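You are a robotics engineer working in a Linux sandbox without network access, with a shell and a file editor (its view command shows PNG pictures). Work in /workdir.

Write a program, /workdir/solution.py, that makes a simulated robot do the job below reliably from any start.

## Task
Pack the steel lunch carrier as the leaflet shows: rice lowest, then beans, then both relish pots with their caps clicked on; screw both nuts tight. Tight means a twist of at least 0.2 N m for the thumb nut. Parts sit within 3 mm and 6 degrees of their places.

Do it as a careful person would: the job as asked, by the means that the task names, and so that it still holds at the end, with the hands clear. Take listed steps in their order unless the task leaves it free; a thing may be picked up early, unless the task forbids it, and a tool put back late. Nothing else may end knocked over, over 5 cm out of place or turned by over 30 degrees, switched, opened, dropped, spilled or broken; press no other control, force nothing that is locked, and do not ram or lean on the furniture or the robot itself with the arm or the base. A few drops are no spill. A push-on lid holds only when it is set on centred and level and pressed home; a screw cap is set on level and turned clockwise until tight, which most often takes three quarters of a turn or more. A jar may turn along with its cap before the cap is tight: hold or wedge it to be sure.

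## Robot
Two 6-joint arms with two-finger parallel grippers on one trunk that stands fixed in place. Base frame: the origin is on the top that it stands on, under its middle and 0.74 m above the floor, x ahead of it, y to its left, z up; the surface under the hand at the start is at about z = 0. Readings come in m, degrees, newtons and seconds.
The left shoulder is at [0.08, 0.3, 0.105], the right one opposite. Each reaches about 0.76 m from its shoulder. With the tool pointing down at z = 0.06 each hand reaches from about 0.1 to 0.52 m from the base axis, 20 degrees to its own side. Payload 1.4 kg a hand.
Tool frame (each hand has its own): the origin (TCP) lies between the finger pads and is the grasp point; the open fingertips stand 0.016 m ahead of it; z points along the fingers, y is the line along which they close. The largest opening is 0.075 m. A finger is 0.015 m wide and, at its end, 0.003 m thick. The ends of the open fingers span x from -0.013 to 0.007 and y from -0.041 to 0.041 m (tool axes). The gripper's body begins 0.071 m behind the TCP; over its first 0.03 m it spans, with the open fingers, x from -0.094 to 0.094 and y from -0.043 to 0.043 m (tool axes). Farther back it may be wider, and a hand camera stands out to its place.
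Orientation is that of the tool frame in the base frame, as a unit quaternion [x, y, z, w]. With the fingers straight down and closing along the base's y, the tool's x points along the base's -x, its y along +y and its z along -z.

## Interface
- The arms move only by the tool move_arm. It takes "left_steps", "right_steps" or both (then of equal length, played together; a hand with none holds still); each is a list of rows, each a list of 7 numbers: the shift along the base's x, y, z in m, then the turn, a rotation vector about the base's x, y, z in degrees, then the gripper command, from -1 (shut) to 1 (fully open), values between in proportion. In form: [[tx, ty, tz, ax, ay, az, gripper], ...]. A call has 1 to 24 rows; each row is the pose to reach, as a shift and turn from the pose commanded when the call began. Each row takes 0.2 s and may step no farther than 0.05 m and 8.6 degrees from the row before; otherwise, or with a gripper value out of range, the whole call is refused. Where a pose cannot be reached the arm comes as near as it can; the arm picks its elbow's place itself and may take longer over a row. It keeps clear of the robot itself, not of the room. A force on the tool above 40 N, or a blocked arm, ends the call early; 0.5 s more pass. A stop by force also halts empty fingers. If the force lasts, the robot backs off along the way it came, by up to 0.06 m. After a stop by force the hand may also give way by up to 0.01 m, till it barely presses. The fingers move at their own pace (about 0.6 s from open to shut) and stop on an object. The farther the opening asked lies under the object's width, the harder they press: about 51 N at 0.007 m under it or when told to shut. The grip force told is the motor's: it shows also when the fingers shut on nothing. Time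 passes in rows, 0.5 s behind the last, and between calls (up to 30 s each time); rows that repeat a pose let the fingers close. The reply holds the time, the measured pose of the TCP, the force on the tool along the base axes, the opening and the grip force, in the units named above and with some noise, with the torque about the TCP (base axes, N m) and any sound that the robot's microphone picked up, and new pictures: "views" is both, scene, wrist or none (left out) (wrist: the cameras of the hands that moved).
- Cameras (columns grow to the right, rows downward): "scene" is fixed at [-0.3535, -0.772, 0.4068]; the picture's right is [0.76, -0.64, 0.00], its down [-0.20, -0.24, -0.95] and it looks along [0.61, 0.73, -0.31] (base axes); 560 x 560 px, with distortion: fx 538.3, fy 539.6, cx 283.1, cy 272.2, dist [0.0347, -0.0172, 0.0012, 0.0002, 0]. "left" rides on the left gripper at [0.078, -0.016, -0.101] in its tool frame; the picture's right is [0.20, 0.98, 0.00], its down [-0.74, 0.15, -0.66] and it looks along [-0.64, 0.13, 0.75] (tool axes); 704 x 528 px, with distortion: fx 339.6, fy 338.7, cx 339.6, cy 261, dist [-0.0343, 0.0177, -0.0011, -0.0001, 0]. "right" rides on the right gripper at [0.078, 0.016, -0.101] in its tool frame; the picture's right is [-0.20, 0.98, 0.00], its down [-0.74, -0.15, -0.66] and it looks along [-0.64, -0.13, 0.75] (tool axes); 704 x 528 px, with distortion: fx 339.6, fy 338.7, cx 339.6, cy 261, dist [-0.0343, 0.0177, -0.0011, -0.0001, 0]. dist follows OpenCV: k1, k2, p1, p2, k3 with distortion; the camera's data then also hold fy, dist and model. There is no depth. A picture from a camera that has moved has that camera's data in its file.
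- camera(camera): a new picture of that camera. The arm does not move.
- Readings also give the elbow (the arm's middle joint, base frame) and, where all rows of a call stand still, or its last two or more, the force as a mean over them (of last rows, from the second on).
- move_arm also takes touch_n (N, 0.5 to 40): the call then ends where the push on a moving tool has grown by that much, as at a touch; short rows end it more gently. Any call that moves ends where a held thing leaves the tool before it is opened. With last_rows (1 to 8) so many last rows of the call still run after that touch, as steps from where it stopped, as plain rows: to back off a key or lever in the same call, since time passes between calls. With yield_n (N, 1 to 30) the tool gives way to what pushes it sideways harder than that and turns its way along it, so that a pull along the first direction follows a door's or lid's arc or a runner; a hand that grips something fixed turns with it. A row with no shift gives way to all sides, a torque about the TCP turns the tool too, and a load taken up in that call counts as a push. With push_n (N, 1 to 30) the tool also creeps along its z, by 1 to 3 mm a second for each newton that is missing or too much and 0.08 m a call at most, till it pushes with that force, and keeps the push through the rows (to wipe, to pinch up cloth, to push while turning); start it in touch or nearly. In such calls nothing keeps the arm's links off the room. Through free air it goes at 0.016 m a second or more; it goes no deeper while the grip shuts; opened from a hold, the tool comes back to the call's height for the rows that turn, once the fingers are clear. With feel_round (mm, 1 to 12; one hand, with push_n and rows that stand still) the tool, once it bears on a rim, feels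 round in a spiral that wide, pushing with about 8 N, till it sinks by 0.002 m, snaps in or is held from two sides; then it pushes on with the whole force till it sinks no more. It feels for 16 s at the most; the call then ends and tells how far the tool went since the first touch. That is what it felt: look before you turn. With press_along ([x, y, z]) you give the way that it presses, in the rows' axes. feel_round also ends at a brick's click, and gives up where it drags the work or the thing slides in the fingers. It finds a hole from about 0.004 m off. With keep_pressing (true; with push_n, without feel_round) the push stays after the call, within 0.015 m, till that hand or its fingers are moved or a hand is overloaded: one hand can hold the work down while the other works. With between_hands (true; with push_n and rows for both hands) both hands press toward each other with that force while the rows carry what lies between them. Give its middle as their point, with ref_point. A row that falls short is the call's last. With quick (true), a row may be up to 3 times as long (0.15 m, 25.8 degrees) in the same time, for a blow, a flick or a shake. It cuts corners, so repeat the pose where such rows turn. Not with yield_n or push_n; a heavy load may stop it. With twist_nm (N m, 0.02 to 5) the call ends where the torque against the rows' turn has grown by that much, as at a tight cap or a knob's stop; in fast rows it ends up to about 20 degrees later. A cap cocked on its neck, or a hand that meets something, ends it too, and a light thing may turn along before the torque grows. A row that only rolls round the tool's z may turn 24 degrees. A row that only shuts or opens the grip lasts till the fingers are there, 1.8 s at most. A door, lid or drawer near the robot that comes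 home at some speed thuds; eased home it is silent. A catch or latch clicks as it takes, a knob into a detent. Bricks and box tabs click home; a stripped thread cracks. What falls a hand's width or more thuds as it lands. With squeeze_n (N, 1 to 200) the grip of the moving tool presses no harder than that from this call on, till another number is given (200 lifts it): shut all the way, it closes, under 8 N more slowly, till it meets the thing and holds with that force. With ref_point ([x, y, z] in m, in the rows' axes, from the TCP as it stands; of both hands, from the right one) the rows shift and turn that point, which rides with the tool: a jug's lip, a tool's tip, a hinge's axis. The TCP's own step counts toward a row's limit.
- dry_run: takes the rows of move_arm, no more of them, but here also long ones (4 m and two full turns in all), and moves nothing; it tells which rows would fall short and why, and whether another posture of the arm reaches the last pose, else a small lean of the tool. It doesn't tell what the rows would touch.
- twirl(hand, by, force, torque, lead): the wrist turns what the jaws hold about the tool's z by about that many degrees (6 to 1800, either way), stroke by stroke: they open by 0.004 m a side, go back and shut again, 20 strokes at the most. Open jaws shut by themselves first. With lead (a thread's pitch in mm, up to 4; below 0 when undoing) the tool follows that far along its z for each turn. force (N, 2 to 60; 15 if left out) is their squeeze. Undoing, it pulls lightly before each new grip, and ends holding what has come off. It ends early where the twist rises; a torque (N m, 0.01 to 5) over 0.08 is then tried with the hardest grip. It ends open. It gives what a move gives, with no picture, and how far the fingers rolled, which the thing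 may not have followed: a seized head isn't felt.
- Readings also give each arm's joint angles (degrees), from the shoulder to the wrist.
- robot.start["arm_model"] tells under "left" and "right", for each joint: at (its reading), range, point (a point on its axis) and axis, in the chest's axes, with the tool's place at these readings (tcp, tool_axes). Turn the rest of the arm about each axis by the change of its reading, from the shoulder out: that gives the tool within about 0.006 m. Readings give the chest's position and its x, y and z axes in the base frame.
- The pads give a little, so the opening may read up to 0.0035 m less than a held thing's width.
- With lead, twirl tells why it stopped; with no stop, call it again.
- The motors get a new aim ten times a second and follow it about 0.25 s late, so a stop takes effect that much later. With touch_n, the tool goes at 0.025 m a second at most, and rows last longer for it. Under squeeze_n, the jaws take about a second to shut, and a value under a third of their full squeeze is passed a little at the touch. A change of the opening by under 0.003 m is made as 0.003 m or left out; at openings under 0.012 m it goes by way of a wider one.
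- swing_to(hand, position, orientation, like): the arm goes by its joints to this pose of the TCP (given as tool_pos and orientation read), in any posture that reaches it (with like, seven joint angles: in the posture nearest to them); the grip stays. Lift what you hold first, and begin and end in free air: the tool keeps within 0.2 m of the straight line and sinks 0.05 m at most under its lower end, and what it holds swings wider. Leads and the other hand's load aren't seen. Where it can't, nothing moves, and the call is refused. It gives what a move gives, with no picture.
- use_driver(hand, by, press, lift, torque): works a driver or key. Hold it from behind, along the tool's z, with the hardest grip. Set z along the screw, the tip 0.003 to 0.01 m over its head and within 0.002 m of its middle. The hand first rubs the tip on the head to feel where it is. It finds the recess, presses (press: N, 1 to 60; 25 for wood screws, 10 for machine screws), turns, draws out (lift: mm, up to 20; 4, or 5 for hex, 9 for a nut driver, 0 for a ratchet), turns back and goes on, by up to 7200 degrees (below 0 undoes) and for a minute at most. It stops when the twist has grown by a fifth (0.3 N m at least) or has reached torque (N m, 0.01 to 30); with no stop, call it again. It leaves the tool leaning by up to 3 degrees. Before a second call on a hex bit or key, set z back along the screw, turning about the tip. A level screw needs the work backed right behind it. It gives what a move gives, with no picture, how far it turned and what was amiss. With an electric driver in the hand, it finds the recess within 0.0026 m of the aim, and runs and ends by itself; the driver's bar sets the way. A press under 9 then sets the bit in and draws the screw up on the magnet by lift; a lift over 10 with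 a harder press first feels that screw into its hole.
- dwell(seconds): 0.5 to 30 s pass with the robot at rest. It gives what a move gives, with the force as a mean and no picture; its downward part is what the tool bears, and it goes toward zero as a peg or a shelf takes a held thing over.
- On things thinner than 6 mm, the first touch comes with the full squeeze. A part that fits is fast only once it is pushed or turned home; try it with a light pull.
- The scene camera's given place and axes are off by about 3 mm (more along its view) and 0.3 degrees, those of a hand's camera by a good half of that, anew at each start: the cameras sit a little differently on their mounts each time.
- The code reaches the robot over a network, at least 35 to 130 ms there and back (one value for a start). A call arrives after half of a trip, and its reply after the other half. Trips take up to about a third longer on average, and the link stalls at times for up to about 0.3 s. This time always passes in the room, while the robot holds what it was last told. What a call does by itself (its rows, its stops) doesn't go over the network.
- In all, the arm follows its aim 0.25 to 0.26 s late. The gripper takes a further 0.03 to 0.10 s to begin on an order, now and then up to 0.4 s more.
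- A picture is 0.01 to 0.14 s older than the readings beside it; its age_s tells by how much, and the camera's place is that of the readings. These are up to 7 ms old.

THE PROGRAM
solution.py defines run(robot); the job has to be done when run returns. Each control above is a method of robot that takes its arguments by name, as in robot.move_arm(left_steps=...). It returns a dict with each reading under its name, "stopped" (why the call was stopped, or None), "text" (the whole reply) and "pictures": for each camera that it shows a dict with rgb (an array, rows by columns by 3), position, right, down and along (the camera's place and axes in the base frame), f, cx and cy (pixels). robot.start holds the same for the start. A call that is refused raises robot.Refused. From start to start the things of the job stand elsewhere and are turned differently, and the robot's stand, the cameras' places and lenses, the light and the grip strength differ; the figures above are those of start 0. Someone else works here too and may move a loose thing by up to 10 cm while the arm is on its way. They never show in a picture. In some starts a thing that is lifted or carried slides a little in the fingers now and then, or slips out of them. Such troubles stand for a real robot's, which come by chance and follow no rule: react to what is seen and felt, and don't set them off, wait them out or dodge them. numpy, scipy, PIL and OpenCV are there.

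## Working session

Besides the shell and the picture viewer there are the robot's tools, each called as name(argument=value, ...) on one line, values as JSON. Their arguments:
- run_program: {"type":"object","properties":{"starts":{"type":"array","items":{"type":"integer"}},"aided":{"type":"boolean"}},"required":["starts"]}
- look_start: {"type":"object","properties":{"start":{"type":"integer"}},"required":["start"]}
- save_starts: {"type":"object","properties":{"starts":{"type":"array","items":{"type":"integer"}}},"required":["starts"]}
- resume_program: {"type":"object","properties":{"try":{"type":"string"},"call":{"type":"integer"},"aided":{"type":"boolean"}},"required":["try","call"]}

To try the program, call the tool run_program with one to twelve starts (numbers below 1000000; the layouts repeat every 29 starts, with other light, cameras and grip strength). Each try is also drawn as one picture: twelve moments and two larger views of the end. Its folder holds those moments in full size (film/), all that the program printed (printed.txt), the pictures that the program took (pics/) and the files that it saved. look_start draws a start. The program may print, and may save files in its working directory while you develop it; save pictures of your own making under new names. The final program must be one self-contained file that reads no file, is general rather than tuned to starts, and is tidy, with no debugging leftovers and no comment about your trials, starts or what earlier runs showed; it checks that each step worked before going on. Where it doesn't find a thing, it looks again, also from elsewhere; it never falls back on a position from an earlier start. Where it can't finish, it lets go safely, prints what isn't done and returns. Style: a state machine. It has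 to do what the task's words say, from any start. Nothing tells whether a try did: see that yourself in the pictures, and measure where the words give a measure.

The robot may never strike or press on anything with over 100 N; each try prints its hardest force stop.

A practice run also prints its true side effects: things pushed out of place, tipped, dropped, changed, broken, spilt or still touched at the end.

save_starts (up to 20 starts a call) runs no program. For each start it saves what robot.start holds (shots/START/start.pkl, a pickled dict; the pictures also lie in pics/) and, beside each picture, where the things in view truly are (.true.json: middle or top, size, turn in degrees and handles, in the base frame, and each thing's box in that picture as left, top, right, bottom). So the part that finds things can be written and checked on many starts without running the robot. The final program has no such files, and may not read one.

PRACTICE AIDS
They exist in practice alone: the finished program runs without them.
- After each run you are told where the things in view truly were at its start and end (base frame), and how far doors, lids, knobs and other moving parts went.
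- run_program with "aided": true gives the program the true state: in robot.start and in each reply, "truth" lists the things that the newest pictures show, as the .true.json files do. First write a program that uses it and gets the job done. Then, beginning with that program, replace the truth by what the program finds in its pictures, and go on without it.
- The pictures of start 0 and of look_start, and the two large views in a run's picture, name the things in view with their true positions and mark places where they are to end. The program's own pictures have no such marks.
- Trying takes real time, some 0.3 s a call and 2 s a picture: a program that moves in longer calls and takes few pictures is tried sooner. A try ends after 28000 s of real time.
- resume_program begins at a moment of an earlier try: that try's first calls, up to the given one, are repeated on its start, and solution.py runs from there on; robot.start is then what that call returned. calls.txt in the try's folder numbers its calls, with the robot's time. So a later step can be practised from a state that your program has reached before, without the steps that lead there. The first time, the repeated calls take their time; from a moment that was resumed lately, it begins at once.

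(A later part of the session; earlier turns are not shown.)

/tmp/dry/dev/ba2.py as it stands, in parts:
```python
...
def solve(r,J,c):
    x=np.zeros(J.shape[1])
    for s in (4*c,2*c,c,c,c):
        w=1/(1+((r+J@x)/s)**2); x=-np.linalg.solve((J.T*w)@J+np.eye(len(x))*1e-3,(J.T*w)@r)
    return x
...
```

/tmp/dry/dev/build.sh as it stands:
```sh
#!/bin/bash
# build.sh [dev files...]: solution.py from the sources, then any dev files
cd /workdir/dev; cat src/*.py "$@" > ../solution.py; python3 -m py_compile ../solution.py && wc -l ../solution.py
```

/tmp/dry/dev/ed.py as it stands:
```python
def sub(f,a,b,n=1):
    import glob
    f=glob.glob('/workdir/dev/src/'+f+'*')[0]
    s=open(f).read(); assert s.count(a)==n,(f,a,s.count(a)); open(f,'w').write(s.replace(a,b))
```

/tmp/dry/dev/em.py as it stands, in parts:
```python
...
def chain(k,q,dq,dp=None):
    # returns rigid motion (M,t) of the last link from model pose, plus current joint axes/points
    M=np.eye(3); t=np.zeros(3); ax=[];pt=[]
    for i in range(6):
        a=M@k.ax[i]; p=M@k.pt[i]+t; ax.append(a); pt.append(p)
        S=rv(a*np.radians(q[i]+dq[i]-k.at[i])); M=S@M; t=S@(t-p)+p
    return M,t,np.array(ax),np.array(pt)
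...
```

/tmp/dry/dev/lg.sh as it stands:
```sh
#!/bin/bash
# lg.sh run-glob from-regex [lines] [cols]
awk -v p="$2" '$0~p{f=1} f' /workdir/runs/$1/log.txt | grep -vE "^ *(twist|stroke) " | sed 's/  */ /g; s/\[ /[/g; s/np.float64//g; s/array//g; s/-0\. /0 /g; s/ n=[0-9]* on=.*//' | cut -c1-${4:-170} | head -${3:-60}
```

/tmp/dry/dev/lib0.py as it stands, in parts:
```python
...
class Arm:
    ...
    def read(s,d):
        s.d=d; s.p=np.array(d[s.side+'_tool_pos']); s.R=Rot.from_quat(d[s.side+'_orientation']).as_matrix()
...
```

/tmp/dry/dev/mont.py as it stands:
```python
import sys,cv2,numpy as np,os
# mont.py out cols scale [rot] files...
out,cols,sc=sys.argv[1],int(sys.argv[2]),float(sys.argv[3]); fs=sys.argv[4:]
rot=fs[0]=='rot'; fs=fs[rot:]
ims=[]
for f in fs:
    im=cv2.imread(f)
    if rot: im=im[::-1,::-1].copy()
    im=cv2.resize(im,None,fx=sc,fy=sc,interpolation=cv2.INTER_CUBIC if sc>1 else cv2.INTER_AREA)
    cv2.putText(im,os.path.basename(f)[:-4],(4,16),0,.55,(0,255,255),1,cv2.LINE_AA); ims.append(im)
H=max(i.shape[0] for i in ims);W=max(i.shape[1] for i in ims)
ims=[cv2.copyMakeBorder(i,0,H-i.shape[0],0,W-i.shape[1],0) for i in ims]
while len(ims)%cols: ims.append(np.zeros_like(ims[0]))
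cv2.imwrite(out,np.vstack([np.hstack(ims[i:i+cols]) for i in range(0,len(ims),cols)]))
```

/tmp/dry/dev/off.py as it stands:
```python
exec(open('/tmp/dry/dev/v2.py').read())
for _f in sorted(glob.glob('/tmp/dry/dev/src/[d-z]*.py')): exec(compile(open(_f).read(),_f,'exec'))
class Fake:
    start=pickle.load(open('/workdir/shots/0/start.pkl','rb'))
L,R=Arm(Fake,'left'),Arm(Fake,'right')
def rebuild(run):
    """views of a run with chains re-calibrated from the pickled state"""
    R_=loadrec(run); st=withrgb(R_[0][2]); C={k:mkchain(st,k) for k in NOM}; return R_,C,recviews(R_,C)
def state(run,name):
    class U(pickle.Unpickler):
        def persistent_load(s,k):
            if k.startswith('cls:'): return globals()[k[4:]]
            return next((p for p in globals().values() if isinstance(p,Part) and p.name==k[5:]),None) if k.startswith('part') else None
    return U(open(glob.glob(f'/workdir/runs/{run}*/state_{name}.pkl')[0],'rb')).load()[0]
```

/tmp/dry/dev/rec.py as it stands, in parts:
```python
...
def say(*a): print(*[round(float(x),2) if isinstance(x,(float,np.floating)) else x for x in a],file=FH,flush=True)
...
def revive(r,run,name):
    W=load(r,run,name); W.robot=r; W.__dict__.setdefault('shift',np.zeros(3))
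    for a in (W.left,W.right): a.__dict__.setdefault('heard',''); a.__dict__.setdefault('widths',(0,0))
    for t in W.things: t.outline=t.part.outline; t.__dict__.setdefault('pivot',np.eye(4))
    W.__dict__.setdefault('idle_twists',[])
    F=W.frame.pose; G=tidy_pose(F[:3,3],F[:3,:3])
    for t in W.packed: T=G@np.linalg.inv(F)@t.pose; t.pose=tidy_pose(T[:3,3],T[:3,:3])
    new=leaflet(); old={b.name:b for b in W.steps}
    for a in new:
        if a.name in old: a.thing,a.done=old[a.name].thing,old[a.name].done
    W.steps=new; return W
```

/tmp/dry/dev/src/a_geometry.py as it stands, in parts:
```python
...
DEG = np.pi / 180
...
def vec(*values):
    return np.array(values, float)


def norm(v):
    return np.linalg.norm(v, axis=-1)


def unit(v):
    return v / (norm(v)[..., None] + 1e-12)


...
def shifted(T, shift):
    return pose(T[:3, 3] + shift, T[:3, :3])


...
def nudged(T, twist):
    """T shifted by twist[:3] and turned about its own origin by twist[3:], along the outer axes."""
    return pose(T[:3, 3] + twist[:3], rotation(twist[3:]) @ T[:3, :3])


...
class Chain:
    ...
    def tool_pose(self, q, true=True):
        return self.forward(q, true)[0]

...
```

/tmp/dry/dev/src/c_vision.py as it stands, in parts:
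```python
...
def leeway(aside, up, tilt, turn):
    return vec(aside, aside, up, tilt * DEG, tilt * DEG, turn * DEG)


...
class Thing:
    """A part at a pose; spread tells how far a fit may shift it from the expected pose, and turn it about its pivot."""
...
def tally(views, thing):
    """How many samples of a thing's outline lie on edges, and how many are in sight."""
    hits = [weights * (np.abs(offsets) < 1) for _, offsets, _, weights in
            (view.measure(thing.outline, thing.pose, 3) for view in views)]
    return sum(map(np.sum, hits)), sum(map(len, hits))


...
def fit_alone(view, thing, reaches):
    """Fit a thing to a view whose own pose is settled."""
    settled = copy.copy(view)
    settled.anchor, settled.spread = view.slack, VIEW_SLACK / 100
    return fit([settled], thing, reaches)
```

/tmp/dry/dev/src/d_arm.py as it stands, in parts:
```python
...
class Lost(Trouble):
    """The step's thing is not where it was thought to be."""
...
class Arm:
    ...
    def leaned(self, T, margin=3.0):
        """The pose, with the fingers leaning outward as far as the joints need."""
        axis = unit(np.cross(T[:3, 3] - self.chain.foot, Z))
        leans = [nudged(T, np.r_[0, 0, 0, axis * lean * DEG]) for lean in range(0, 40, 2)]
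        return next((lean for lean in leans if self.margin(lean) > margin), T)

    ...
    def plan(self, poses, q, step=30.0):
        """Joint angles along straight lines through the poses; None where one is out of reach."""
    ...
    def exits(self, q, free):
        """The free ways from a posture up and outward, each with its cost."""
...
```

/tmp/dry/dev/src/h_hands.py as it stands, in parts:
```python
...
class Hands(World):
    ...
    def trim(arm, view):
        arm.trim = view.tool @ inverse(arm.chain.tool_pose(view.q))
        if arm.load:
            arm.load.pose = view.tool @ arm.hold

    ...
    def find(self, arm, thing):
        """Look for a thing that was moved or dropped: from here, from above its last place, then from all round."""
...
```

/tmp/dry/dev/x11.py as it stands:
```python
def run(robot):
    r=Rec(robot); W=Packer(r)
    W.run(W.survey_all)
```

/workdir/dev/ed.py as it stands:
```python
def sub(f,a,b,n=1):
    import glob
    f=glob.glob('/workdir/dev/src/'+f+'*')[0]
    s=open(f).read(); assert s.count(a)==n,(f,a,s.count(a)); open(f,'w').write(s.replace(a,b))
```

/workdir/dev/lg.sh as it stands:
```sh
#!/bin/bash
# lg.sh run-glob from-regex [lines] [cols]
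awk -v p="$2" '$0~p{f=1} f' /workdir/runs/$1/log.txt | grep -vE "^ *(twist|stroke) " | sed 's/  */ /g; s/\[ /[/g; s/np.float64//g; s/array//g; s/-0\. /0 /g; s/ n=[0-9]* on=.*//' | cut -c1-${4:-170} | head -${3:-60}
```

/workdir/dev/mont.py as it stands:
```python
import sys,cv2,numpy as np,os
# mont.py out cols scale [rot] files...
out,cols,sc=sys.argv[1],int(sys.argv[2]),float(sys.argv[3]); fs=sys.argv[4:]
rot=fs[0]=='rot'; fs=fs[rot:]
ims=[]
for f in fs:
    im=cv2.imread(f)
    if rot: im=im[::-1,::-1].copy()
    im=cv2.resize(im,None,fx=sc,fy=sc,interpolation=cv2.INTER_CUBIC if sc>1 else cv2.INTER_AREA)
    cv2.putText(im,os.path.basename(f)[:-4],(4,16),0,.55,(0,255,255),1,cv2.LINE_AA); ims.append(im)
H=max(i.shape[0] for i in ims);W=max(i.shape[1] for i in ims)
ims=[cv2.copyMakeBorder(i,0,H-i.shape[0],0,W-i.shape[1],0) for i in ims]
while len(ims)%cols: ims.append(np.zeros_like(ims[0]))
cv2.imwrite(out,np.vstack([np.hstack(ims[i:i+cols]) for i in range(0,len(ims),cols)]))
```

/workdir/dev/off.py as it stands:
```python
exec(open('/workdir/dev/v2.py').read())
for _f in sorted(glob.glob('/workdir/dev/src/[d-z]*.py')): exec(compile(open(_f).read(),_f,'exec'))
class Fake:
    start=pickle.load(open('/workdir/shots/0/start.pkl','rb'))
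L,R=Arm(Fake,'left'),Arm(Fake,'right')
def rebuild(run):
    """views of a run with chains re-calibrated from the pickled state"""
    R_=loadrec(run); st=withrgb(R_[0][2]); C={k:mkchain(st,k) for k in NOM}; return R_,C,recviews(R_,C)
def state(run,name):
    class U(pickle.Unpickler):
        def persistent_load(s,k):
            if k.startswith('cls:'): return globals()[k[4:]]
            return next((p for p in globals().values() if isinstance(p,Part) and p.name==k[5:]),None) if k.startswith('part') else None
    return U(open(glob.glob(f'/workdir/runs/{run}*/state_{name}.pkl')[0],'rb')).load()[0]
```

```bash
cd /workdir/dev; cat > e_.py <<'EOF'
from ed import sub
sub('d_','''    def exits(self, q, free):
        """The free ways from a posture up and outward, each with its cost."""
        T, found = self.chain.tool_pose(q), [(0, [q])]
        outward = unit((T[:3, 3] - self.chain.foot) * vec(1, 1, 0))
        for out, rise in itertools.product((0, 20, 45), (15, 30, 50, 80, 110, 140, 170, 200)):
            way = T[2, 3] + rise < 290 and self.plan([self.leaned(shifted(T, Z * rise + outward * out))], q, 12)
            if way and all(map(free, way)):
''','''    def exits(self, q, unwind, free):
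        """The free ways from a posture up and outward that take this share out of the wrist's roll, each with its cost."""
        T, found = self.chain.tool_pose(q), [(0, [q])]
        outward, turn = unit((T[:3, 3] - self.chain.foot) * vec(1, 1, 0)), Z * unwind * q[5] * self.chain.axes[0, 2]
        for out, rise in itertools.product((0, 20, 45), (15, 30, 50, 80, 110, 140, 170, 200)):
            way = T[2, 3] + rise < 290 and self.plan([self.leaned(nudged(T, np.r_[Z * rise + outward * out, turn]))], q, 12)
            if way and all(map(free, way)):
''')
sub('d_','''            pairs = itertools.product(self.exits(self.q, free), self.exits(last, free))
            for (_, out), (_, back) in sorted(pairs, key=lambda pair: pair[0][0] + pair[1][0]):
                yield out, back
''','''            outs, backs = [], []
            for unwind in (0, 0.5):
                outs += self.exits(self.q, unwind, free)
                backs += self.exits(last, unwind, free)
                for (_, out), (_, back) in sorted(itertools.product(outs, backs), key=lambda pair: pair[0][0] + pair[1][0]):
                    yield out, back
''')
EOF
python3 e_.py; cat > /tmp/t2.py <<'EOF'
exec(open('/workdir/dev/off.py').read())
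for A in (L,R):
    q=vec(60,-20,135,70,110,100)*DEG; T=A.chain.tool_pose(q); print(A.chain.axes[0],A.chain.low/DEG,A.chain.high/DEG, A.chain.solve(nudged(T,np.r_[0,0,0,Z*.5*q[5]*A.chain.axes[0,2]]),q)/DEG)
EOF
python3 /tmp/t2.py;  SEED=1 timeout 500 python3 dry.py 2
```

```text
[ 0.  0. -1.] [-148.  -88.    2.  -88.    2. -118.] [173. 118. 175.  88. 178. 118.] [ 59.92 -29.85 140.76  56.   106.35  47.32]
[0. 0. 1.] [-148.  -88.    2.  -88.    2. -118.] [173. 118. 175.  88. 178. 118.] [ 59.92 -29.85 140.76  56.   106.35  47.31]
2 [201. -75.] -98 51s narrow [] aside 0 arc [125, 125] [(3.5, 'relish pot')] [] {}
```

```bash
cd /workdir/dev; cat > e_.py <<'EOF'
from ed import sub
sub('d_','''class CarrierLost(Trouble):''','''class Strayed(Trouble):
    """A thing beside the step's thing is not where it was thought to be."""


class CarrierLost(Trouble):''')
sub('h_','''            raise Lost(f"the {thing.part.name} is not where it was")
        self.trim(arm, view)
''','''            raise Lost(f"the {thing.part.name} is not where it was")
        self.trim(arm, view)
        for other in self.things:
            if other not in (thing, *self.packed, *self.strays) and norm(other.at - thing.at) < 170:
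                probe = Thing(other.part, other.pose, leeway(3, 0.1, 0.05, 3))
                say('    nb', other.part.name, tally([view], probe)[1] / len(probe.outline), fit_alone(view, Thing(other.part, other.pose, probe.spread), self.NEARING[1:])) if tally([view], probe)[1] > 0.2 * len(probe.outline) else 0  #D
                if tally([view], probe)[1] > 0.3 * len(probe.outline) and fit_alone(view, probe, self.NEARING[1:]) < 0.33:
                    self.strays.append(other)
                    raise Strayed(f"a {other.part.name} nearby is not where it was")
''')
sub('f_','''        self.things, self.packed, self.surveys, self.floors, self.frame = [], [], {}, {}, None''','''        self.things, self.packed, self.strays, self.surveys, self.floors, self.frame = [], [], [], {}, {}, None''')
sub('i_','''        if isinstance(trouble, Lost):
            return self.seek
        if isinstance(trouble, CarrierLost):
            return self.seek_carrier
        if isinstance(trouble, Stuck):
            return self.back_off
        if state in (self.pick, self.grasp_nut) and not self.arm.load:
''','''        mends = {Lost: self.seek, Strayed: self.seek_stray, CarrierLost: self.seek_carrier, Stuck: self.back_off}
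        if type(trouble) in mends:
            return mends[type(trouble)]
        if state in (self.pick, self.grasp_nut) and not self.arm.load:
''')
sub('i_','''    def seek_carrier(self):''','''    def seek_stray(self):
        self.find(self.arm, self.strays[-1])
        return self.start_over

    def seek_carrier(self):''')
EOF
python3 e_.py; sed -i "s/W.__dict__.setdefault('idle_twists',\[\])/W.__dict__.setdefault('idle_twists',[]); W.__dict__.setdefault('strays',[])/" rec.py; ./build.sh rec.py x11.py
```

```text
1970 ../solution.py
```

run_program(starts=[21,13,6,8,11,15], aided=true)

```text
start 21: the program ran to its end; ended at 594 s after 322 calls; force stops 0; side effects: none; picture: runs/038_start21/film.png
truly, at the start (base frame, m): lunch carrier frame middle [0.258, -0.083, 0.084], turned -95.0 degrees; rice tin middle [0.205, 0.314, 0.031], turned 0.0 degrees; dished tin lid middle [0.363, 0.444, 0.015], turned 180.0 degrees; bean tin middle [0.205, 0.184, 0.031], turned 0.0 degrees; dished tin lid middle [0.363, 0.314, 0.015], turned 180.0 degrees; relish tin middle [0.205, 0.444, 0.031], turned 0.0 degrees; dished tin lid middle [0.363, 0.184, 0.015], turned 180.0 degrees; relish pot middle [0.168, -0.224, 0.02], turned 179.0 degrees; relish pot middle [0.167, -0.292, 0.02], turned 179.0 degrees; carrying bar middle [0.297, -0.271, 0.032], turned -91.0 degrees; red lunch spoon middle [0.326, -0.362, 0.078], turned -91.0 degrees; blue lunch fork middle [0.325, -0.412, 0.077], turned -91.0 degrees; relish pot cap middle [0.236, -0.225, 0.013], turned 179.0 degrees; thumb nut middle [0.165, -0.399, 0.016], turned 179.0 degrees; relish pot cap middle [0.235, -0.293, 0.013], turned 179.0 degrees; thumb nut middle [0.233, -0.4,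 0.016], turned 179.0 degrees
truly, at the end (base frame, m): lunch carrier frame middle [0.258, -0.083, 0.084], turned -95.0 degrees; rice tin middle [0.244, -0.078, 0.029], turned -105.0 degrees; dished tin lid middle [0.363, 0.444, 0.015], turned -172.0 degrees; bean tin middle [0.205, 0.184, 0.031], turned 0.0 degrees; dished tin lid middle [0.363, 0.314, 0.015], turned 180.0 degrees; relish tin middle [0.205, 0.444, 0.031], turned 0.0 degrees; dished tin lid middle [0.363, 0.184, 0.015], turned 180.0 degrees; relish pot middle [0.168, -0.224, 0.02], turned 179.0 degrees; relish pot middle [0.167, -0.292, 0.02], turned 179.0 degrees; carrying bar middle [0.297, -0.271, 0.032], turned -91.0 degrees; red lunch spoon middle [0.326, -0.362, 0.078], turned -91.0 degrees; blue lunch fork middle [0.325, -0.412, 0.077], turned -91.0 degrees; relish pot cap middle [0.236, -0.225, 0.013], turned 179.0 degrees; relish pot cap middle [0.235, -0.293, 0.013], turned 179.0 degrees; thumb nut middle [0.233, -0.4, 0.016], turned 179.0 degrees; large green board middle [0.275, 0.314, 0.004], turned -90.0 degrees
rice tin: something is in the way of the rice tin
rice tin: the rice tin does not go in
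rice tin: the rice tin does not go in
lid of the rice tin: the lid of the rice tin does not go home
lid of the rice tin: the lid of the rice tin does not go home
lid of the rice tin: the carrier was not found
lid of the rice tin: the carrier was not found
lid of the rice tin: the carrier was not found
lid of the rice tin: the carrier was not found
lid of the rice tin: the carrier was not found
lid of the rice tin: the carrier was not found
lid of the rice tin: the carrier was not found
lid of the rice tin: the carrier was not found
lid of the rice tin: the carrier was not found
lid of the rice tin: the carrier was not found
lid of the rice tin: the carrier was not found
lid of the rice tin: the carrier was not found
lid of the rice tin: the carrier was not found
lid of the rice tin: the carrier was not found
lid of the rice tin: the carrier was not found
lid of the rice tin: the carrier was not found
lid of the rice tin: the carrier was not found
lid of the rice tin: the carrier was not found
lid of the rice tin: the carrier was not found
Not done: lid of the rice tin, bean tin, lid of the bean tin, relish tin, left relish pot, right relish pot, cap of the left relish pot, cap of the right relish pot, lid of the relish tin, carrying bar, left thumb nut, right thumb nut, tightening of the right thumb nut, tightening of the left thumb nut, second tightening of the right thumb nut, second tightening of the left thumb nut, spoon, fork

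start 13: the program ran to its end; ended at 2349 s after 1463 calls; force stops 0; side effects: none; picture: runs/038_start13/film.png
truly, at the start (base frame, m): lunch carrier frame middle [0.193, -0.087, 0.084], turned -89.0 degrees; rice tin middle [0.205, 0.314, 0.031], turned 0.0 degrees; dished tin lid middle [0.363, 0.444, 0.015], turned 180.0 degrees; bean tin middle [0.205, 0.184, 0.031], turned 0.0 degrees; dished tin lid middle [0.363, 0.314, 0.015], turned 180.0 degrees; relish tin middle [0.205, 0.444, 0.031], turned 0.0 degrees; dished tin lid middle [0.363, 0.184, 0.015], turned 180.0 degrees; relish pot middle [0.169, -0.309, 0.02], turned 178.0 degrees; carrying bar middle [0.3, -0.289, 0.032], turned -92.0 degrees; red lunch spoon middle [0.327, -0.38, 0.078], turned -92.0 degrees; blue lunch fork middle [0.326, -0.43, 0.077], turned -92.0 degrees; relish pot cap middle [0.239, -0.242, 0.013], turned 178.0 degrees; thumb nut middle [0.166, -0.416, 0.016], turned 178.0 degrees; relish pot cap middle [0.237, -0.31, 0.013], turned 178.0 degrees; thumb nut middle [0.234, -0.417, 0.016], turned 178.0 degrees; large green board middle [0.275, 0.314, 0.004], turned -90.0 degrees
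truly, at the end (base frame, m): lunch carrier frame middle [0.192, -0.086, 0.084], turned -90.0 degrees; rice tin middle [0.178, -0.087, 0.029], turned -90.0 degrees; dished tin lid middle [0.177, -0.085, 0.095], turned 124.0 degrees; bean tin middle [0.177, -0.085, 0.076], turned -90.0 degrees; dished tin lid middle [0.178, -0.087, 0.047], turned 153.0 degrees; relish tin middle [0.178, -0.085, 0.124], turned -90.0 degrees; dished tin lid middle [0.178, -0.086, 0.143], turned 123.0 degrees; carrying bar middle [0.178, -0.086, 0.173], turned -90.0 degrees; red lunch spoon middle [0.249, -0.056, 0.076], turned -90.0 degrees; blue lunch fork middle [0.249, -0.116, 0.075], turned 90.0 degrees; thumb nut middle [0.178, -0.15, 0.163], turned -81.0 degrees; thumb nut middle [0.177, -0.022, 0.164], turned -6.0 degrees; large green board middle [0.275, 0.314, 0.004], turned -90.0 degrees; small green board middle [0.254, -0.333, 0.019], turned -92.0 degrees; green checked napkin middle [0.552, 0.398, 0.02], its own corners [[0.562, 0.414, 0.001], [0.458, 0.465, 0.001], [0.479, 0.312, 0.001], [0.632, 0.33, 0.011]], 27% lying open; lunch carrier leaflet middle [0.535, -0.076, 0.133], turned -90.0 degrees
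tightening of the left thumb nut: the nut does not get tight
fork: the fork does not go in
The lunch carrier is packed.

start 6: the program ran to its end; ended at 1708 s after 932 calls; force stops 0; side effects: none; picture: runs/038_start6/film.png
truly, at the start (base frame, m): lunch carrier frame middle [0.211, -0.082, 0.084], turned -88.0 degrees; rice tin middle [0.205, 0.314, 0.031], turned 0.0 degrees; dished tin lid middle [0.363, 0.444, 0.015], turned 180.0 degrees; bean tin middle [0.205, 0.184, 0.031], turned 0.0 degrees; dished tin lid middle [0.363, 0.314, 0.015], turned 180.0 degrees; relish tin middle [0.205, 0.444, 0.031], turned 0.0 degrees; dished tin lid middle [0.363, 0.184, 0.015], turned 180.0 degrees; relish pot middle [0.163, -0.311, 0.02], turned 177.0 degrees; carrying bar middle [0.294, -0.294, 0.032], turned -93.0 degrees; red lunch spoon middle [0.32, -0.386, 0.078], turned -93.0 degrees; blue lunch fork middle [0.317, -0.436, 0.077], turned -93.0 degrees; relish pot cap middle [0.235, -0.246, 0.013], turned 177.0 degrees; thumb nut middle [0.158, -0.418, 0.016], turned 177.0 degrees; relish pot cap middle [0.231, -0.314, 0.013], turned 177.0 degrees; thumb nut middle [0.226, -0.421, 0.016], turned 177.0 degrees; large green board middle [0.275, 0.314, 0.004], turned -90.0 degrees
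truly, at the end (base frame, m): lunch carrier frame middle [0.211, -0.082, 0.084], turned -88.0 degrees; rice tin middle [0.196, -0.081, 0.029], turned -88.0 degrees; dished tin lid middle [0.195, -0.082, 0.095], turned 123.0 degrees; bean tin middle [0.196, -0.082, 0.077], turned -88.0 degrees; dished tin lid middle [0.195, -0.081, 0.047], turned 162.0 degrees; relish tin middle [0.197, -0.083, 0.124], turned -88.0 degrees; dished tin lid middle [0.197, -0.082, 0.143], turned 131.0 degrees; carrying bar middle [0.197, -0.081, 0.173], turned -88.0 degrees; red lunch spoon middle [0.267, -0.05, 0.076], turned 93.0 degrees; blue lunch fork middle [0.269, -0.109, 0.075], turned 92.0 degrees; thumb nut middle [0.194, -0.018, 0.164], turned -77.0 degrees; thumb nut middle [0.198, -0.146, 0.163], turned 101.0 degrees; large green board middle [0.275, 0.314, 0.004], turned -90.0 degrees; small green board middle [0.247, -0.337, 0.019], turned -93.0 degrees; green checked napkin middle [0.552, 0.398, 0.02], its own corners [[0.562, 0.414, 0.001], [0.458, 0.465, 0.001], [0.479, 0.312, 0.001], [0.632, 0.33, 0.011]], 27% lying open; lunch carrier leaflet middle [0.535, -0.076, 0.133], turned -90.0 degrees
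The lunch carrier is packed.

start 8: the program ran to its end; ended at 1706 s after 924 calls; force stops 0; side effects: none; picture: runs/038_start8/film.png
truly, at the start (base frame, m): lunch carrier frame middle [0.227, -0.079, 0.084], turned -91.0 degrees; rice tin middle [0.205, 0.314, 0.031], turned 0.0 degrees; dished tin lid middle [0.363, 0.444, 0.015], turned 180.0 degrees; bean tin middle [0.205, 0.184, 0.031], turned 0.0 degrees; dished tin lid middle [0.363, 0.314, 0.015], turned 180.0 degrees; relish tin middle [0.205, 0.444, 0.031], turned 0.0 degrees; dished tin lid middle [0.363, 0.184, 0.015], turned 180.0 degrees; relish pot middle [0.16, -0.221, 0.02], turned 180.0 degrees; relish pot middle [0.16, -0.289, 0.02], turned 180.0 degrees; carrying bar middle [0.29, -0.266, 0.032], turned -90.0 degrees; red lunch spoon middle [0.32, -0.356, 0.078], turned -90.0 degrees; blue lunch fork middle [0.32, -0.406, 0.077], turned -90.0 degrees; relish pot cap middle [0.228, -0.221, 0.013], turned 180.0 degrees; thumb nut middle [0.16, -0.396, 0.016], turned 180.0 degrees; relish pot cap middle [0.228, -0.289, 0.013], turned 180.0 degrees; thumb nut middle [0.228, -0.396, 0.016], turned 180.0 degrees
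truly, at the end (base frame, m): lunch carrier frame middle [0.226, -0.079, 0.084], turned -92.0 degrees; rice tin middle [0.212, -0.079, 0.029], turned -102.0 degrees; dished tin lid middle [0.212, -0.079, 0.047], turned 139.0 degrees; bean tin middle [0.212, -0.078, 0.077], turned -92.0 degrees; dished tin lid middle [0.212, -0.079, 0.095], turned 131.0 degrees; relish tin middle [0.212, -0.079, 0.124], turned -92.0 degrees; dished tin lid middle [0.212, -0.078, 0.143], turned 151.0 degrees; carrying bar middle [0.213, -0.079, 0.173], turned -92.0 degrees; red lunch spoon middle [0.285, -0.05, 0.076], turned 89.0 degrees; blue lunch fork middle [0.283, -0.111, 0.075], turned 89.0 degrees; thumb nut middle [0.21, -0.143, 0.163], turned -172.0 degrees; thumb nut middle [0.214, -0.015, 0.164], turned 3.0 degrees; large green board middle [0.275, 0.314, 0.004], turned -90.0 degrees; small green board middle [0.245, -0.311, 0.019], turned -90.0 degrees; green checked napkin middle [0.552, 0.398, 0.02], its own corners [[0.562, 0.414, 0.001], [0.458, 0.465, 0.001], [0.479, 0.312, 0.001], [0.632, 0.33, 0.011]], 27% lying open; lunch carrier leaflet middle [0.535, -0.076, 0.133], turned -90.0 degrees
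lid of the bean tin: the lid is not where it was
right relish pot: the right relish pot does not go home
The lunch carrier is packed.

start 11: the program ran to its end; ended at 1708 s after 935 calls; force stops 0; side effects: none; picture: runs/038_start11/film.png
truly, at the start (base frame, m): lunch carrier frame middle [0.212, -0.077, 0.084], turned -95.0 degrees; rice tin middle [0.205, 0.314, 0.031], turned 0.0 degrees; dished tin lid middle [0.363, 0.444, 0.015], turned 180.0 degrees; bean tin middle [0.205, 0.184, 0.031], turned 0.0 degrees; dished tin lid middle [0.363, 0.314, 0.015], turned 180.0 degrees; relish tin middle [0.205, 0.444, 0.031], turned 0.0 degrees; dished tin lid middle [0.363, 0.184, 0.015], turned 180.0 degrees; relish pot middle [0.156, -0.304, 0.02], turned -178.0 degrees; carrying bar middle [0.285, -0.278, 0.032], turned -88.0 degrees; red lunch spoon middle [0.318, -0.367, 0.078], turned -88.0 degrees; blue lunch fork middle [0.319, -0.417, 0.077], turned -88.0 degrees; relish pot cap middle [0.222, -0.234, 0.013], turned -178.0 degrees; thumb nut middle [0.159, -0.411, 0.016], turned -178.0 degrees; relish pot cap middle [0.224, -0.302, 0.013], turned -178.0 degrees; thumb nut middle [0.227, -0.409, 0.016], turned -178.0 degrees; large green board middle [0.275, 0.314, 0.004], turned -90.0 degrees
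truly, at the end (base frame, m): lunch carrier frame middle [0.212, -0.077, 0.084], turned -96.0 degrees; rice tin middle [0.197, -0.075, 0.029], turned -96.0 degrees; dished tin lid middle [0.199, -0.076, 0.143], turned 92.0 degrees; bean tin middle [0.198, -0.076, 0.077], turned -96.0 degrees; dished tin lid middle [0.197, -0.076, 0.047], turned 155.0 degrees; relish tin middle [0.198, -0.076, 0.124], turned -96.0 degrees; dished tin lid middle [0.197, -0.076, 0.095], turned 157.0 degrees; carrying bar middle [0.198, -0.075, 0.173], turned -96.0 degrees; red lunch spoon middle [0.271, -0.053, 0.076], turned 85.0 degrees; blue lunch fork middle [0.265, -0.113, 0.075], turned 85.0 degrees; thumb nut middle [0.191, -0.139, 0.163], turned 34.0 degrees; thumb nut middle [0.204, -0.012, 0.164], turned -38.0 degrees; large green board middle [0.275, 0.314, 0.004], turned -90.0 degrees; small green board middle [0.242, -0.324, 0.019], turned -88.0 degrees; green checked napkin middle [0.552, 0.398, 0.02], its own corners [[0.562, 0.414, 0.001], [0.458, 0.465, 0.001], [0.479, 0.312, 0.001], [0.632, 0.33, 0.011]], 27% lying open; lunch carrier leaflet middle [0.539, -0.083, 0.133], turned -90.0 degrees
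The lunch carrier is packed.

start 15: the program ran to its end; ended at 1690 s after 927 calls; force stops 0; side effects: none; picture: runs/038_start15/film.png
truly, at the start (base frame, m): lunch carrier frame middle [0.223, -0.078, 0.084], turned -93.0 degrees; rice tin middle [0.205, 0.314, 0.031], turned 0.0 degrees; dished tin lid middle [0.363, 0.444, 0.015], turned 180.0 degrees; bean tin middle [0.205, 0.184, 0.031], turned 0.0 degrees; dished tin lid middle [0.363, 0.314, 0.015], turned 180.0 degrees; relish tin middle [0.205, 0.444, 0.031], turned 0.0 degrees; dished tin lid middle [0.363, 0.184, 0.015], turned 180.0 degrees; relish pot middle [0.162, -0.292, 0.02], turned 179.0 degrees; carrying bar middle [0.293, -0.271, 0.032], turned -91.0 degrees; red lunch spoon middle [0.321, -0.361, 0.078], turned -91.0 degrees; blue lunch fork middle [0.32, -0.411, 0.077], turned -91.0 degrees; relish pot cap middle [0.232, -0.225, 0.013], turned 179.0 degrees; thumb nut middle [0.161, -0.399, 0.016], turned 179.0 degrees; relish pot cap middle [0.23, -0.293, 0.013], turned 179.0 degrees; thumb nut middle [0.228, -0.4, 0.016], turned 179.0 degrees; large green board middle [0.275, 0.314, 0.004], turned -90.0 degrees
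truly, at the end (base frame, m): lunch carrier frame middle [0.222, -0.077, 0.084], turned -93.0 degrees; rice tin middle [0.208, -0.076, 0.029], turned -94.0 degrees; dished tin lid middle [0.208, -0.077, 0.047], turned 126.0 degrees; bean tin middle [0.208, -0.076, 0.077], turned -93.0 degrees; dished tin lid middle [0.209, -0.077, 0.095], turned 133.0 degrees; relish tin middle [0.207, -0.077, 0.124], turned -93.0 degrees; dished tin lid middle [0.208, -0.076, 0.143], turned 127.0 degrees; carrying bar middle [0.209, -0.076, 0.173], turned -93.0 degrees; red lunch spoon middle [0.281, -0.051, 0.076], turned 88.0 degrees; blue lunch fork middle [0.278, -0.11, 0.075], turned 87.0 degrees; thumb nut middle [0.204, -0.141, 0.163], turned -167.0 degrees; thumb nut middle [0.211, -0.013, 0.164], turned -3.0 degrees; large green board middle [0.275, 0.314, 0.004], turned -90.0 degrees; small green board middle [0.247, -0.315, 0.019], turned -91.0 degrees; green checked napkin middle [0.552, 0.398, 0.02], its own corners [[0.562, 0.414, 0.001], [0.458, 0.465, 0.001], [0.479, 0.312, 0.001], [0.632, 0.33, 0.011]], 27% lying open; lunch carrier leaflet middle [0.537, -0.066, 0.133], turned -91.0 degrees
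spoon: the spoon does not go in
The lunch carrier is packed.
```

```bash
cd /workdir/dev; ./lg.sh 038_start8 '===== rice' 34 150 | grep -vE "^>|^clock|state|suited"; echo; ./lg.sh 038_start21 '===== rice' 75 150 | grep -vE "^>|^clock|state|suited| base"
```

```text
===== rice tin
 # 34 dry_run {'every row is in reach': ''}
 grasp rice tin 7.01 [216.49 305.89 7.96] pitch 40.0 yaw -24.89
 loose 0.55 [-2.67 2.6 -0.01 -0.01 0 -0.75] [0.67 -0.65 1.17 0.86 -0.19 0.01]
 nb lid 0.7 0.65
 nb bean tin 0.23 0.35
 nb relish tin 0.2 0.34
 shut 1.8 55.7 [1.23 0.59 0.78 0.04 -0.34 -0.01]
 load [0.53, 0.55] 2 [-3.86 4.12 0.09 2.48 1.4 -0.71] 1.6
 carry 8.75
 load [0.67, 0.64] 2 [0.14 0.69 0.18 0.82 0.27 -0.51] 1.6
 carrier 0.41 9 [0.21 -0.11 0.02] [-0.97 0.49 0 0.16 0.31 -0.14]
 carrier 0.29 9 [1.15 -0.52 1.29] [-0.16 0.07 0 0.02 0.04 -0.02]
 base [0.03 -0.01 0. 0. 0. 0.01]
 load [0.75, 0.71] 2 [0.03 0.02 -0.05 0.05 -0.01 -0.58] 1.6
 carrier 0.39 8 [0.03 -0.02 0. ] [-0.16 0.07 0 0.02 0.05 -0.02]
 carrier 0.26 9 [0.19 -0.04 0.22] [-0.03 0.01 0 0. 0.01 0 ]
 base [0.02 -0.01 0. 0. 0. 0.01]
 set [0.2 0.33 -0.19 0.35 0.32 -0.49]
 down 123.0 [0.41 -0.45 1.31 0.06 -0.43 1.44] [2.2 -1. -1.8]
 down 103.0 [-0.6 -1.19 0.26 -1.04 -1.17 0.19] [2.3 -1.5 -1.1]
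 down 8 [-0.44 -1.72 2.03 -0.68 -1.71 2.53] [0.1 -0.3 -0.9]
 down 0 [-1.33 -2.13 0.97 -1.78 -2.11 1.54] [0.2 -0.1 -0.8]
 carrier 0.57 139 [0.08 0.03 0.02] [-0.39 -0.12 -0.7 -0.16 0.01 -0.07]
 carrier 0.44 139 [0.55 0.06 0.1 ] [-0.08 -0.01 -0.68 -0.16 -0.01 -0.01]

===== rice tin
 # 34 dry_run {'every row is in reach': ''}
 grasp rice tin 8.38 [192.85 313.49 8.02] pitch 40.0 yaw -24.0
 loose 0.47 [-2. 3.11 0 -0.01 0 -0.71] [0.5 -0.78 0.82 0.77 -0.23 -0.02]
 nb lid 0.69 0.74
 nb bean tin 0.24 0.42
 nb relish tin 0.21 0.37
 shut 2.3 57.1 [0.84 -0.3 -0.94 -0.15 -0.26 -0.1 ]
 load [0.57, 0.53] 2 [-2.51 2.42 -1.1 0.91 0.53 -2.42] 2.3
 carry 8.75
 load [0.71, 0.67] 2 [0.46 0.66 0.07 0.64 -0.01 0.28] 2.3
 carrier 0.43 8 [0.14 -0.07 0.01] [-0.62 0.31 0. 0.1 0.19 -0.09]
 carrier 0.29 9 [0.73 -0.2 0.83] [-0.1 0.03 0. 0.01 0.03 -0.01]
 rebase [-0.15 0.28 -1.17 0.75 0.06 -0.44]
 load [0.68, 0.63] 2 [0.06 -0.01 -0.01 -0.09 -0.02 0.39] 2.3
 carrier 0.39 11 [0.06 -0.03 0.01] [-0.26 0.12 0. 0.04 0.09 -0.04]
 carrier 0.3 11 [0.33 -0.06 0.37] [-0.05 0.01 0. 0. 0.01 -0.01]
 rebase [0.1 0.03 1.68 -1.13 0.03 0.58]
 set [-0.52 -0.12 -4.09 0.47 -0.2 -5.15]
TROUBLE something is in the way of the rice tin 58
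 carry 8.75
 load [0.73, 0.65] 2 [-0.19 0.13 0 0.2 0.14 0.88] 2.3
 carrier 0.45 9 [0.07 -0.03 0.01] [-0.32 0.15 0. 0.05 0.11 -0.05]
 carrier 0.31 10 [0.42 -0.07 0.47] [-0.06 0.01 0. 0.01 0.02 -0.01]
 load [0.69, 0.64] 2 [0.13 -0.06 0 -0.1 -0.06 0.05] 2.3
 carrier 0.45 11 [0.08 -0.05 0.01] [-0.37 0.21 0. 0.07 0.13 -0.06]
 carrier 0.32 12 [0.4 -0.33 0.48] [-0.06 0.05 0. 0.02 0.03 -0.01]
 rebase [0.04 -0.23 -1.21 0.72 -0.11 -0.36]
 set [0.43 -0.24 0.06 0.16 -0.21 0.24]
 down 123.0 [-0.11 -2.03 6.73 -0.13 -2. 9.68] [1.3 -0.9 0.4]
TROUBLE the rice tin does not go in 67
 find carrier 0.45 [-0.72 3.19 -0.02 0. 0 0.06]
 carry 8.69
 load [0.72, 0.65] 2 [0.01 -1.18 -0.64 -1.53 0.02 0.42] 2.3
 carrier 0.36 6 [-0.07 0.04 -0.01] [0.31 -0.18 0 -0.06 -0.1 0.05]
 carrier 0.24 6 [-0.36 0.29 -0.43] [0.05 -0.04 0 -0.02 -0.03 0.01]
 load [0.69, 0.63] 2 [0.02 -0.08 0.12 -0.12 0.06 0.24] 2.3
 carrier 0.29 12 [-0.15 0.09 -0.01] [0.7 -0.4 0 -0.14 -0.25 0.11]
 carrier 0.14 11 [-0.97 0.56 -1.15] [0.14 -0.08 0 -0.02 -0.03 0.02]
 set [-0.05 0.12 0.62 0.25 0.1 0.83]
 down 123.0 [0.64 -0.97 -0.16 0.33 -0.94 -0.28] [2.6 -2.2 -0.5]
 down 103.0 [-0.5 -2.44 6.82 -0.3 -2.43 9.12] [2.3 -2.6 0.2]
TROUBLE the rice tin does not go in 88
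 carry 4.1
 load [0.2, 0.42] 11 [1.42 3.4 1.56 4.79 -1.77 2.41] 2.3
 carrier 0.32 10 [0.06 -0.03 0.01] [-0.28 0.16 0. 0.04 0.07 -0.04]
 carrier 0.2 10 [0.29 -0.18 0.34] [-0.04 0.03 0. 0 0 -0.01]
 rebase [0.04 -0.84 2. -0.98 0.16 0.16]
 load [0.69, 0.6] 2 [0.3 1.37 0.6 0.46 0.4 -1.44] 2.3
 carrier 0.5 12 [0.27 0.1 0.06] [-1.24 -0.45 0. 0.17 0.51 -0.19]
```

```bash
cd /workdir/runs; ls 038_start8/[pq]*.jpg | sort -V | head -5 | tr '\n' ' '; ls 038_start8/q*.jpg | sort -V | head -1; python3 ../dev/mont.py /tmp/m.png 2 0.85 $(ls 038_start8/p*.jpg | sort -V | head -3) $(ls 038_start8/q*.jpg | sort -V | head -1) 2>&1 | tail -1; grep -m1 PLACED 038_start8/log.txt; grep -h -A8 "===== rice" 03[578]*/log.txt | grep -E "grasp|loose" | sed 's/  */ /g' | paste - - | cut -c1-170
```

```text
038_start8/p37.jpg 038_start8/p46.jpg 038_start8/p49.jpg 038_start8/p66.jpg 038_start8/p70.jpg 038_start8/q66.jpg
  PLACED rice tin [0.72, 0.57, 0.27] [-0.98 -1.89 -0.34 -1.1  -0.54 -0.03] ('TRUE', array([ 1.3, -0.9,  6. ]), -11, 0)
 grasp rice tin 7.8 [213.74 312.51 7.98] pitch 34.0 yaw 11.84	 loose 0.9 [-0.55 -0.17 0. -0. 0.01 -0.16] [ 0.14 0.04 -0.43 0.04 -0.45 -0. ]
 grasp rice tin 8.16 [202.08 313.94 7.93] pitch 34.0 yaw 11.98	 loose 0.9 [-0.54 -0.29 0. -0. 0. -0.31] [ 0.13 0.07 -0.84 0.15 -0.34 0. ]
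 grasp rice tin 8.85 [210.79 316.53 7.94] pitch 34.0 yaw 12.3	 loose 0.89 [-0.66 -0.13 0. 0. 0.01 -0.25] [ 0.17 0.03 -0.35 -0.08 -0.61 -0. ]
 grasp rice tin 8.88 [223.12 321.84 8. ] pitch 34.0 yaw 12.06	 loose 0.91 [-0.99 0.07 0. -0. 0. 0.03] [ 0.25 -0.02 -0.73 -0.12 -0.3 -0.02]
 grasp rice tin 8.88 [253.96 316.21 8.02] pitch 34.0 yaw 12.14	 loose 0.9 [-1.17 -0.08 0. -0. 0. -0.04] [ 0.29 0.02 -0.74 0.19 -0.36 -0.02]
 grasp rice tin 7.37 [213.46 310.69 7.95] pitch 40.0 yaw -23.97	 loose 0.67 [-1.76 0.75 -0.01 -0.01 -0.01 -0.05] [ 0.44 -0.19 1.48 0.25 0.36 0.01]
 grasp rice tin 8.67 [194.47 317.15 7.98] pitch 40.0 yaw -24.07	 loose 0.66 [-1.1 0.31 -0.01 -0. -0.01 -0.15] [ 0.27 -0.08 1.33 0.05 0.21 0.01]
 grasp rice tin 8.33 [192.94 313.55 8.07] pitch 40.0 yaw -24.1	 loose 0.59 [-1.56 0.68 -0.01 -0. -0.01 -0.12] [ 0.39 -0.17 1.31 0.08 0.21 0.01]
 grasp rice tin 5.01 [221.67 309.63 7.93] pitch 40.0 yaw 24.29	 loose 0.84 [-0.81 -0.11 0. 0. 0. 0.01] [ 0.2 0.03 -0.18 -0.11 -0.38 -0.01]
 grasp rice tin 6.53 [217.11 318.19 7.98] pitch 40.0 yaw -22.99	 loose 0.53 [-2.59 3.45 -0.01 -0.01 -0.01 -1.12] [ 0.65 -0.86 1.25 0.47 0.25 -0. ]
 grasp rice tin 7.25 [218.58 312.84 7.98] pitch 40.0 yaw -24.22	 loose 0.19 [ 1.49 -0.44 -0.01 0. 0. -0.4 ] [-0.37 0.11 2.59 -0.46 -0.83 -0.01]
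 grasp rice tin 4.0 [210.47 316.83 7.97] pitch 40.0 yaw 24.32	 loose 0.89 [-0.84 -0.49 0. -0. 0.01 -0.24] [ 0.21 0.12 -0.57 0.16 -0.52 -0. ]
 grasp rice tin 4.54 [226.37 314.38 8.01] pitch 40.0 yaw 23.1	 loose 0.89 [-0.76 -0.74 0. 0. 0. -0.18] [ 0.19 0.18 -0.35 -0.13 -0.38 0. ]
 grasp rice tin 7.26 [212.84 310.72 7.98] pitch 40.0 yaw -23.96	 loose 0.62 [-1.52 1.05 -0. -0. -0. -0.33] [ 0.38 -0.26 0.9 0.29 0.2 0.01]
 grasp rice tin 8.37 [189.6 311.14 8.01] pitch 40.0 yaw -24.35	 loose 0.53 [-1.87 2.98 -0. -0.01 0. -1.71] [ 0.47 -0.74 0.54 0.77 -0.31 0.01]
 grasp rice tin 8.38 [192.85 313.49 8.02] pitch 40.0 yaw -24.0	 loose 0.47 [-2. 3.11 -0. -0.01 -0. -0.71] [ 0.5 -0.78 0.82 0.77 -0.23 -0.02]
 grasp rice tin 5.85 [201.71 313.1 7.97] pitch 40.0 yaw -24.59	 loose 0.8 [-0.72 0.33 0. 0. 0. -0.36] [ 0.18 -0.08 -0.44 -0.13 -0.31 0.01]
 grasp rice tin 7.01 [216.49 305.89 7.96] pitch 40.0 yaw -24.89	 loose 0.55 [-2.67 2.6 -0.01 -0.01 -0. -0.75] [ 0.67 -0.65 1.17 0.86 -0.19 0.01]
```

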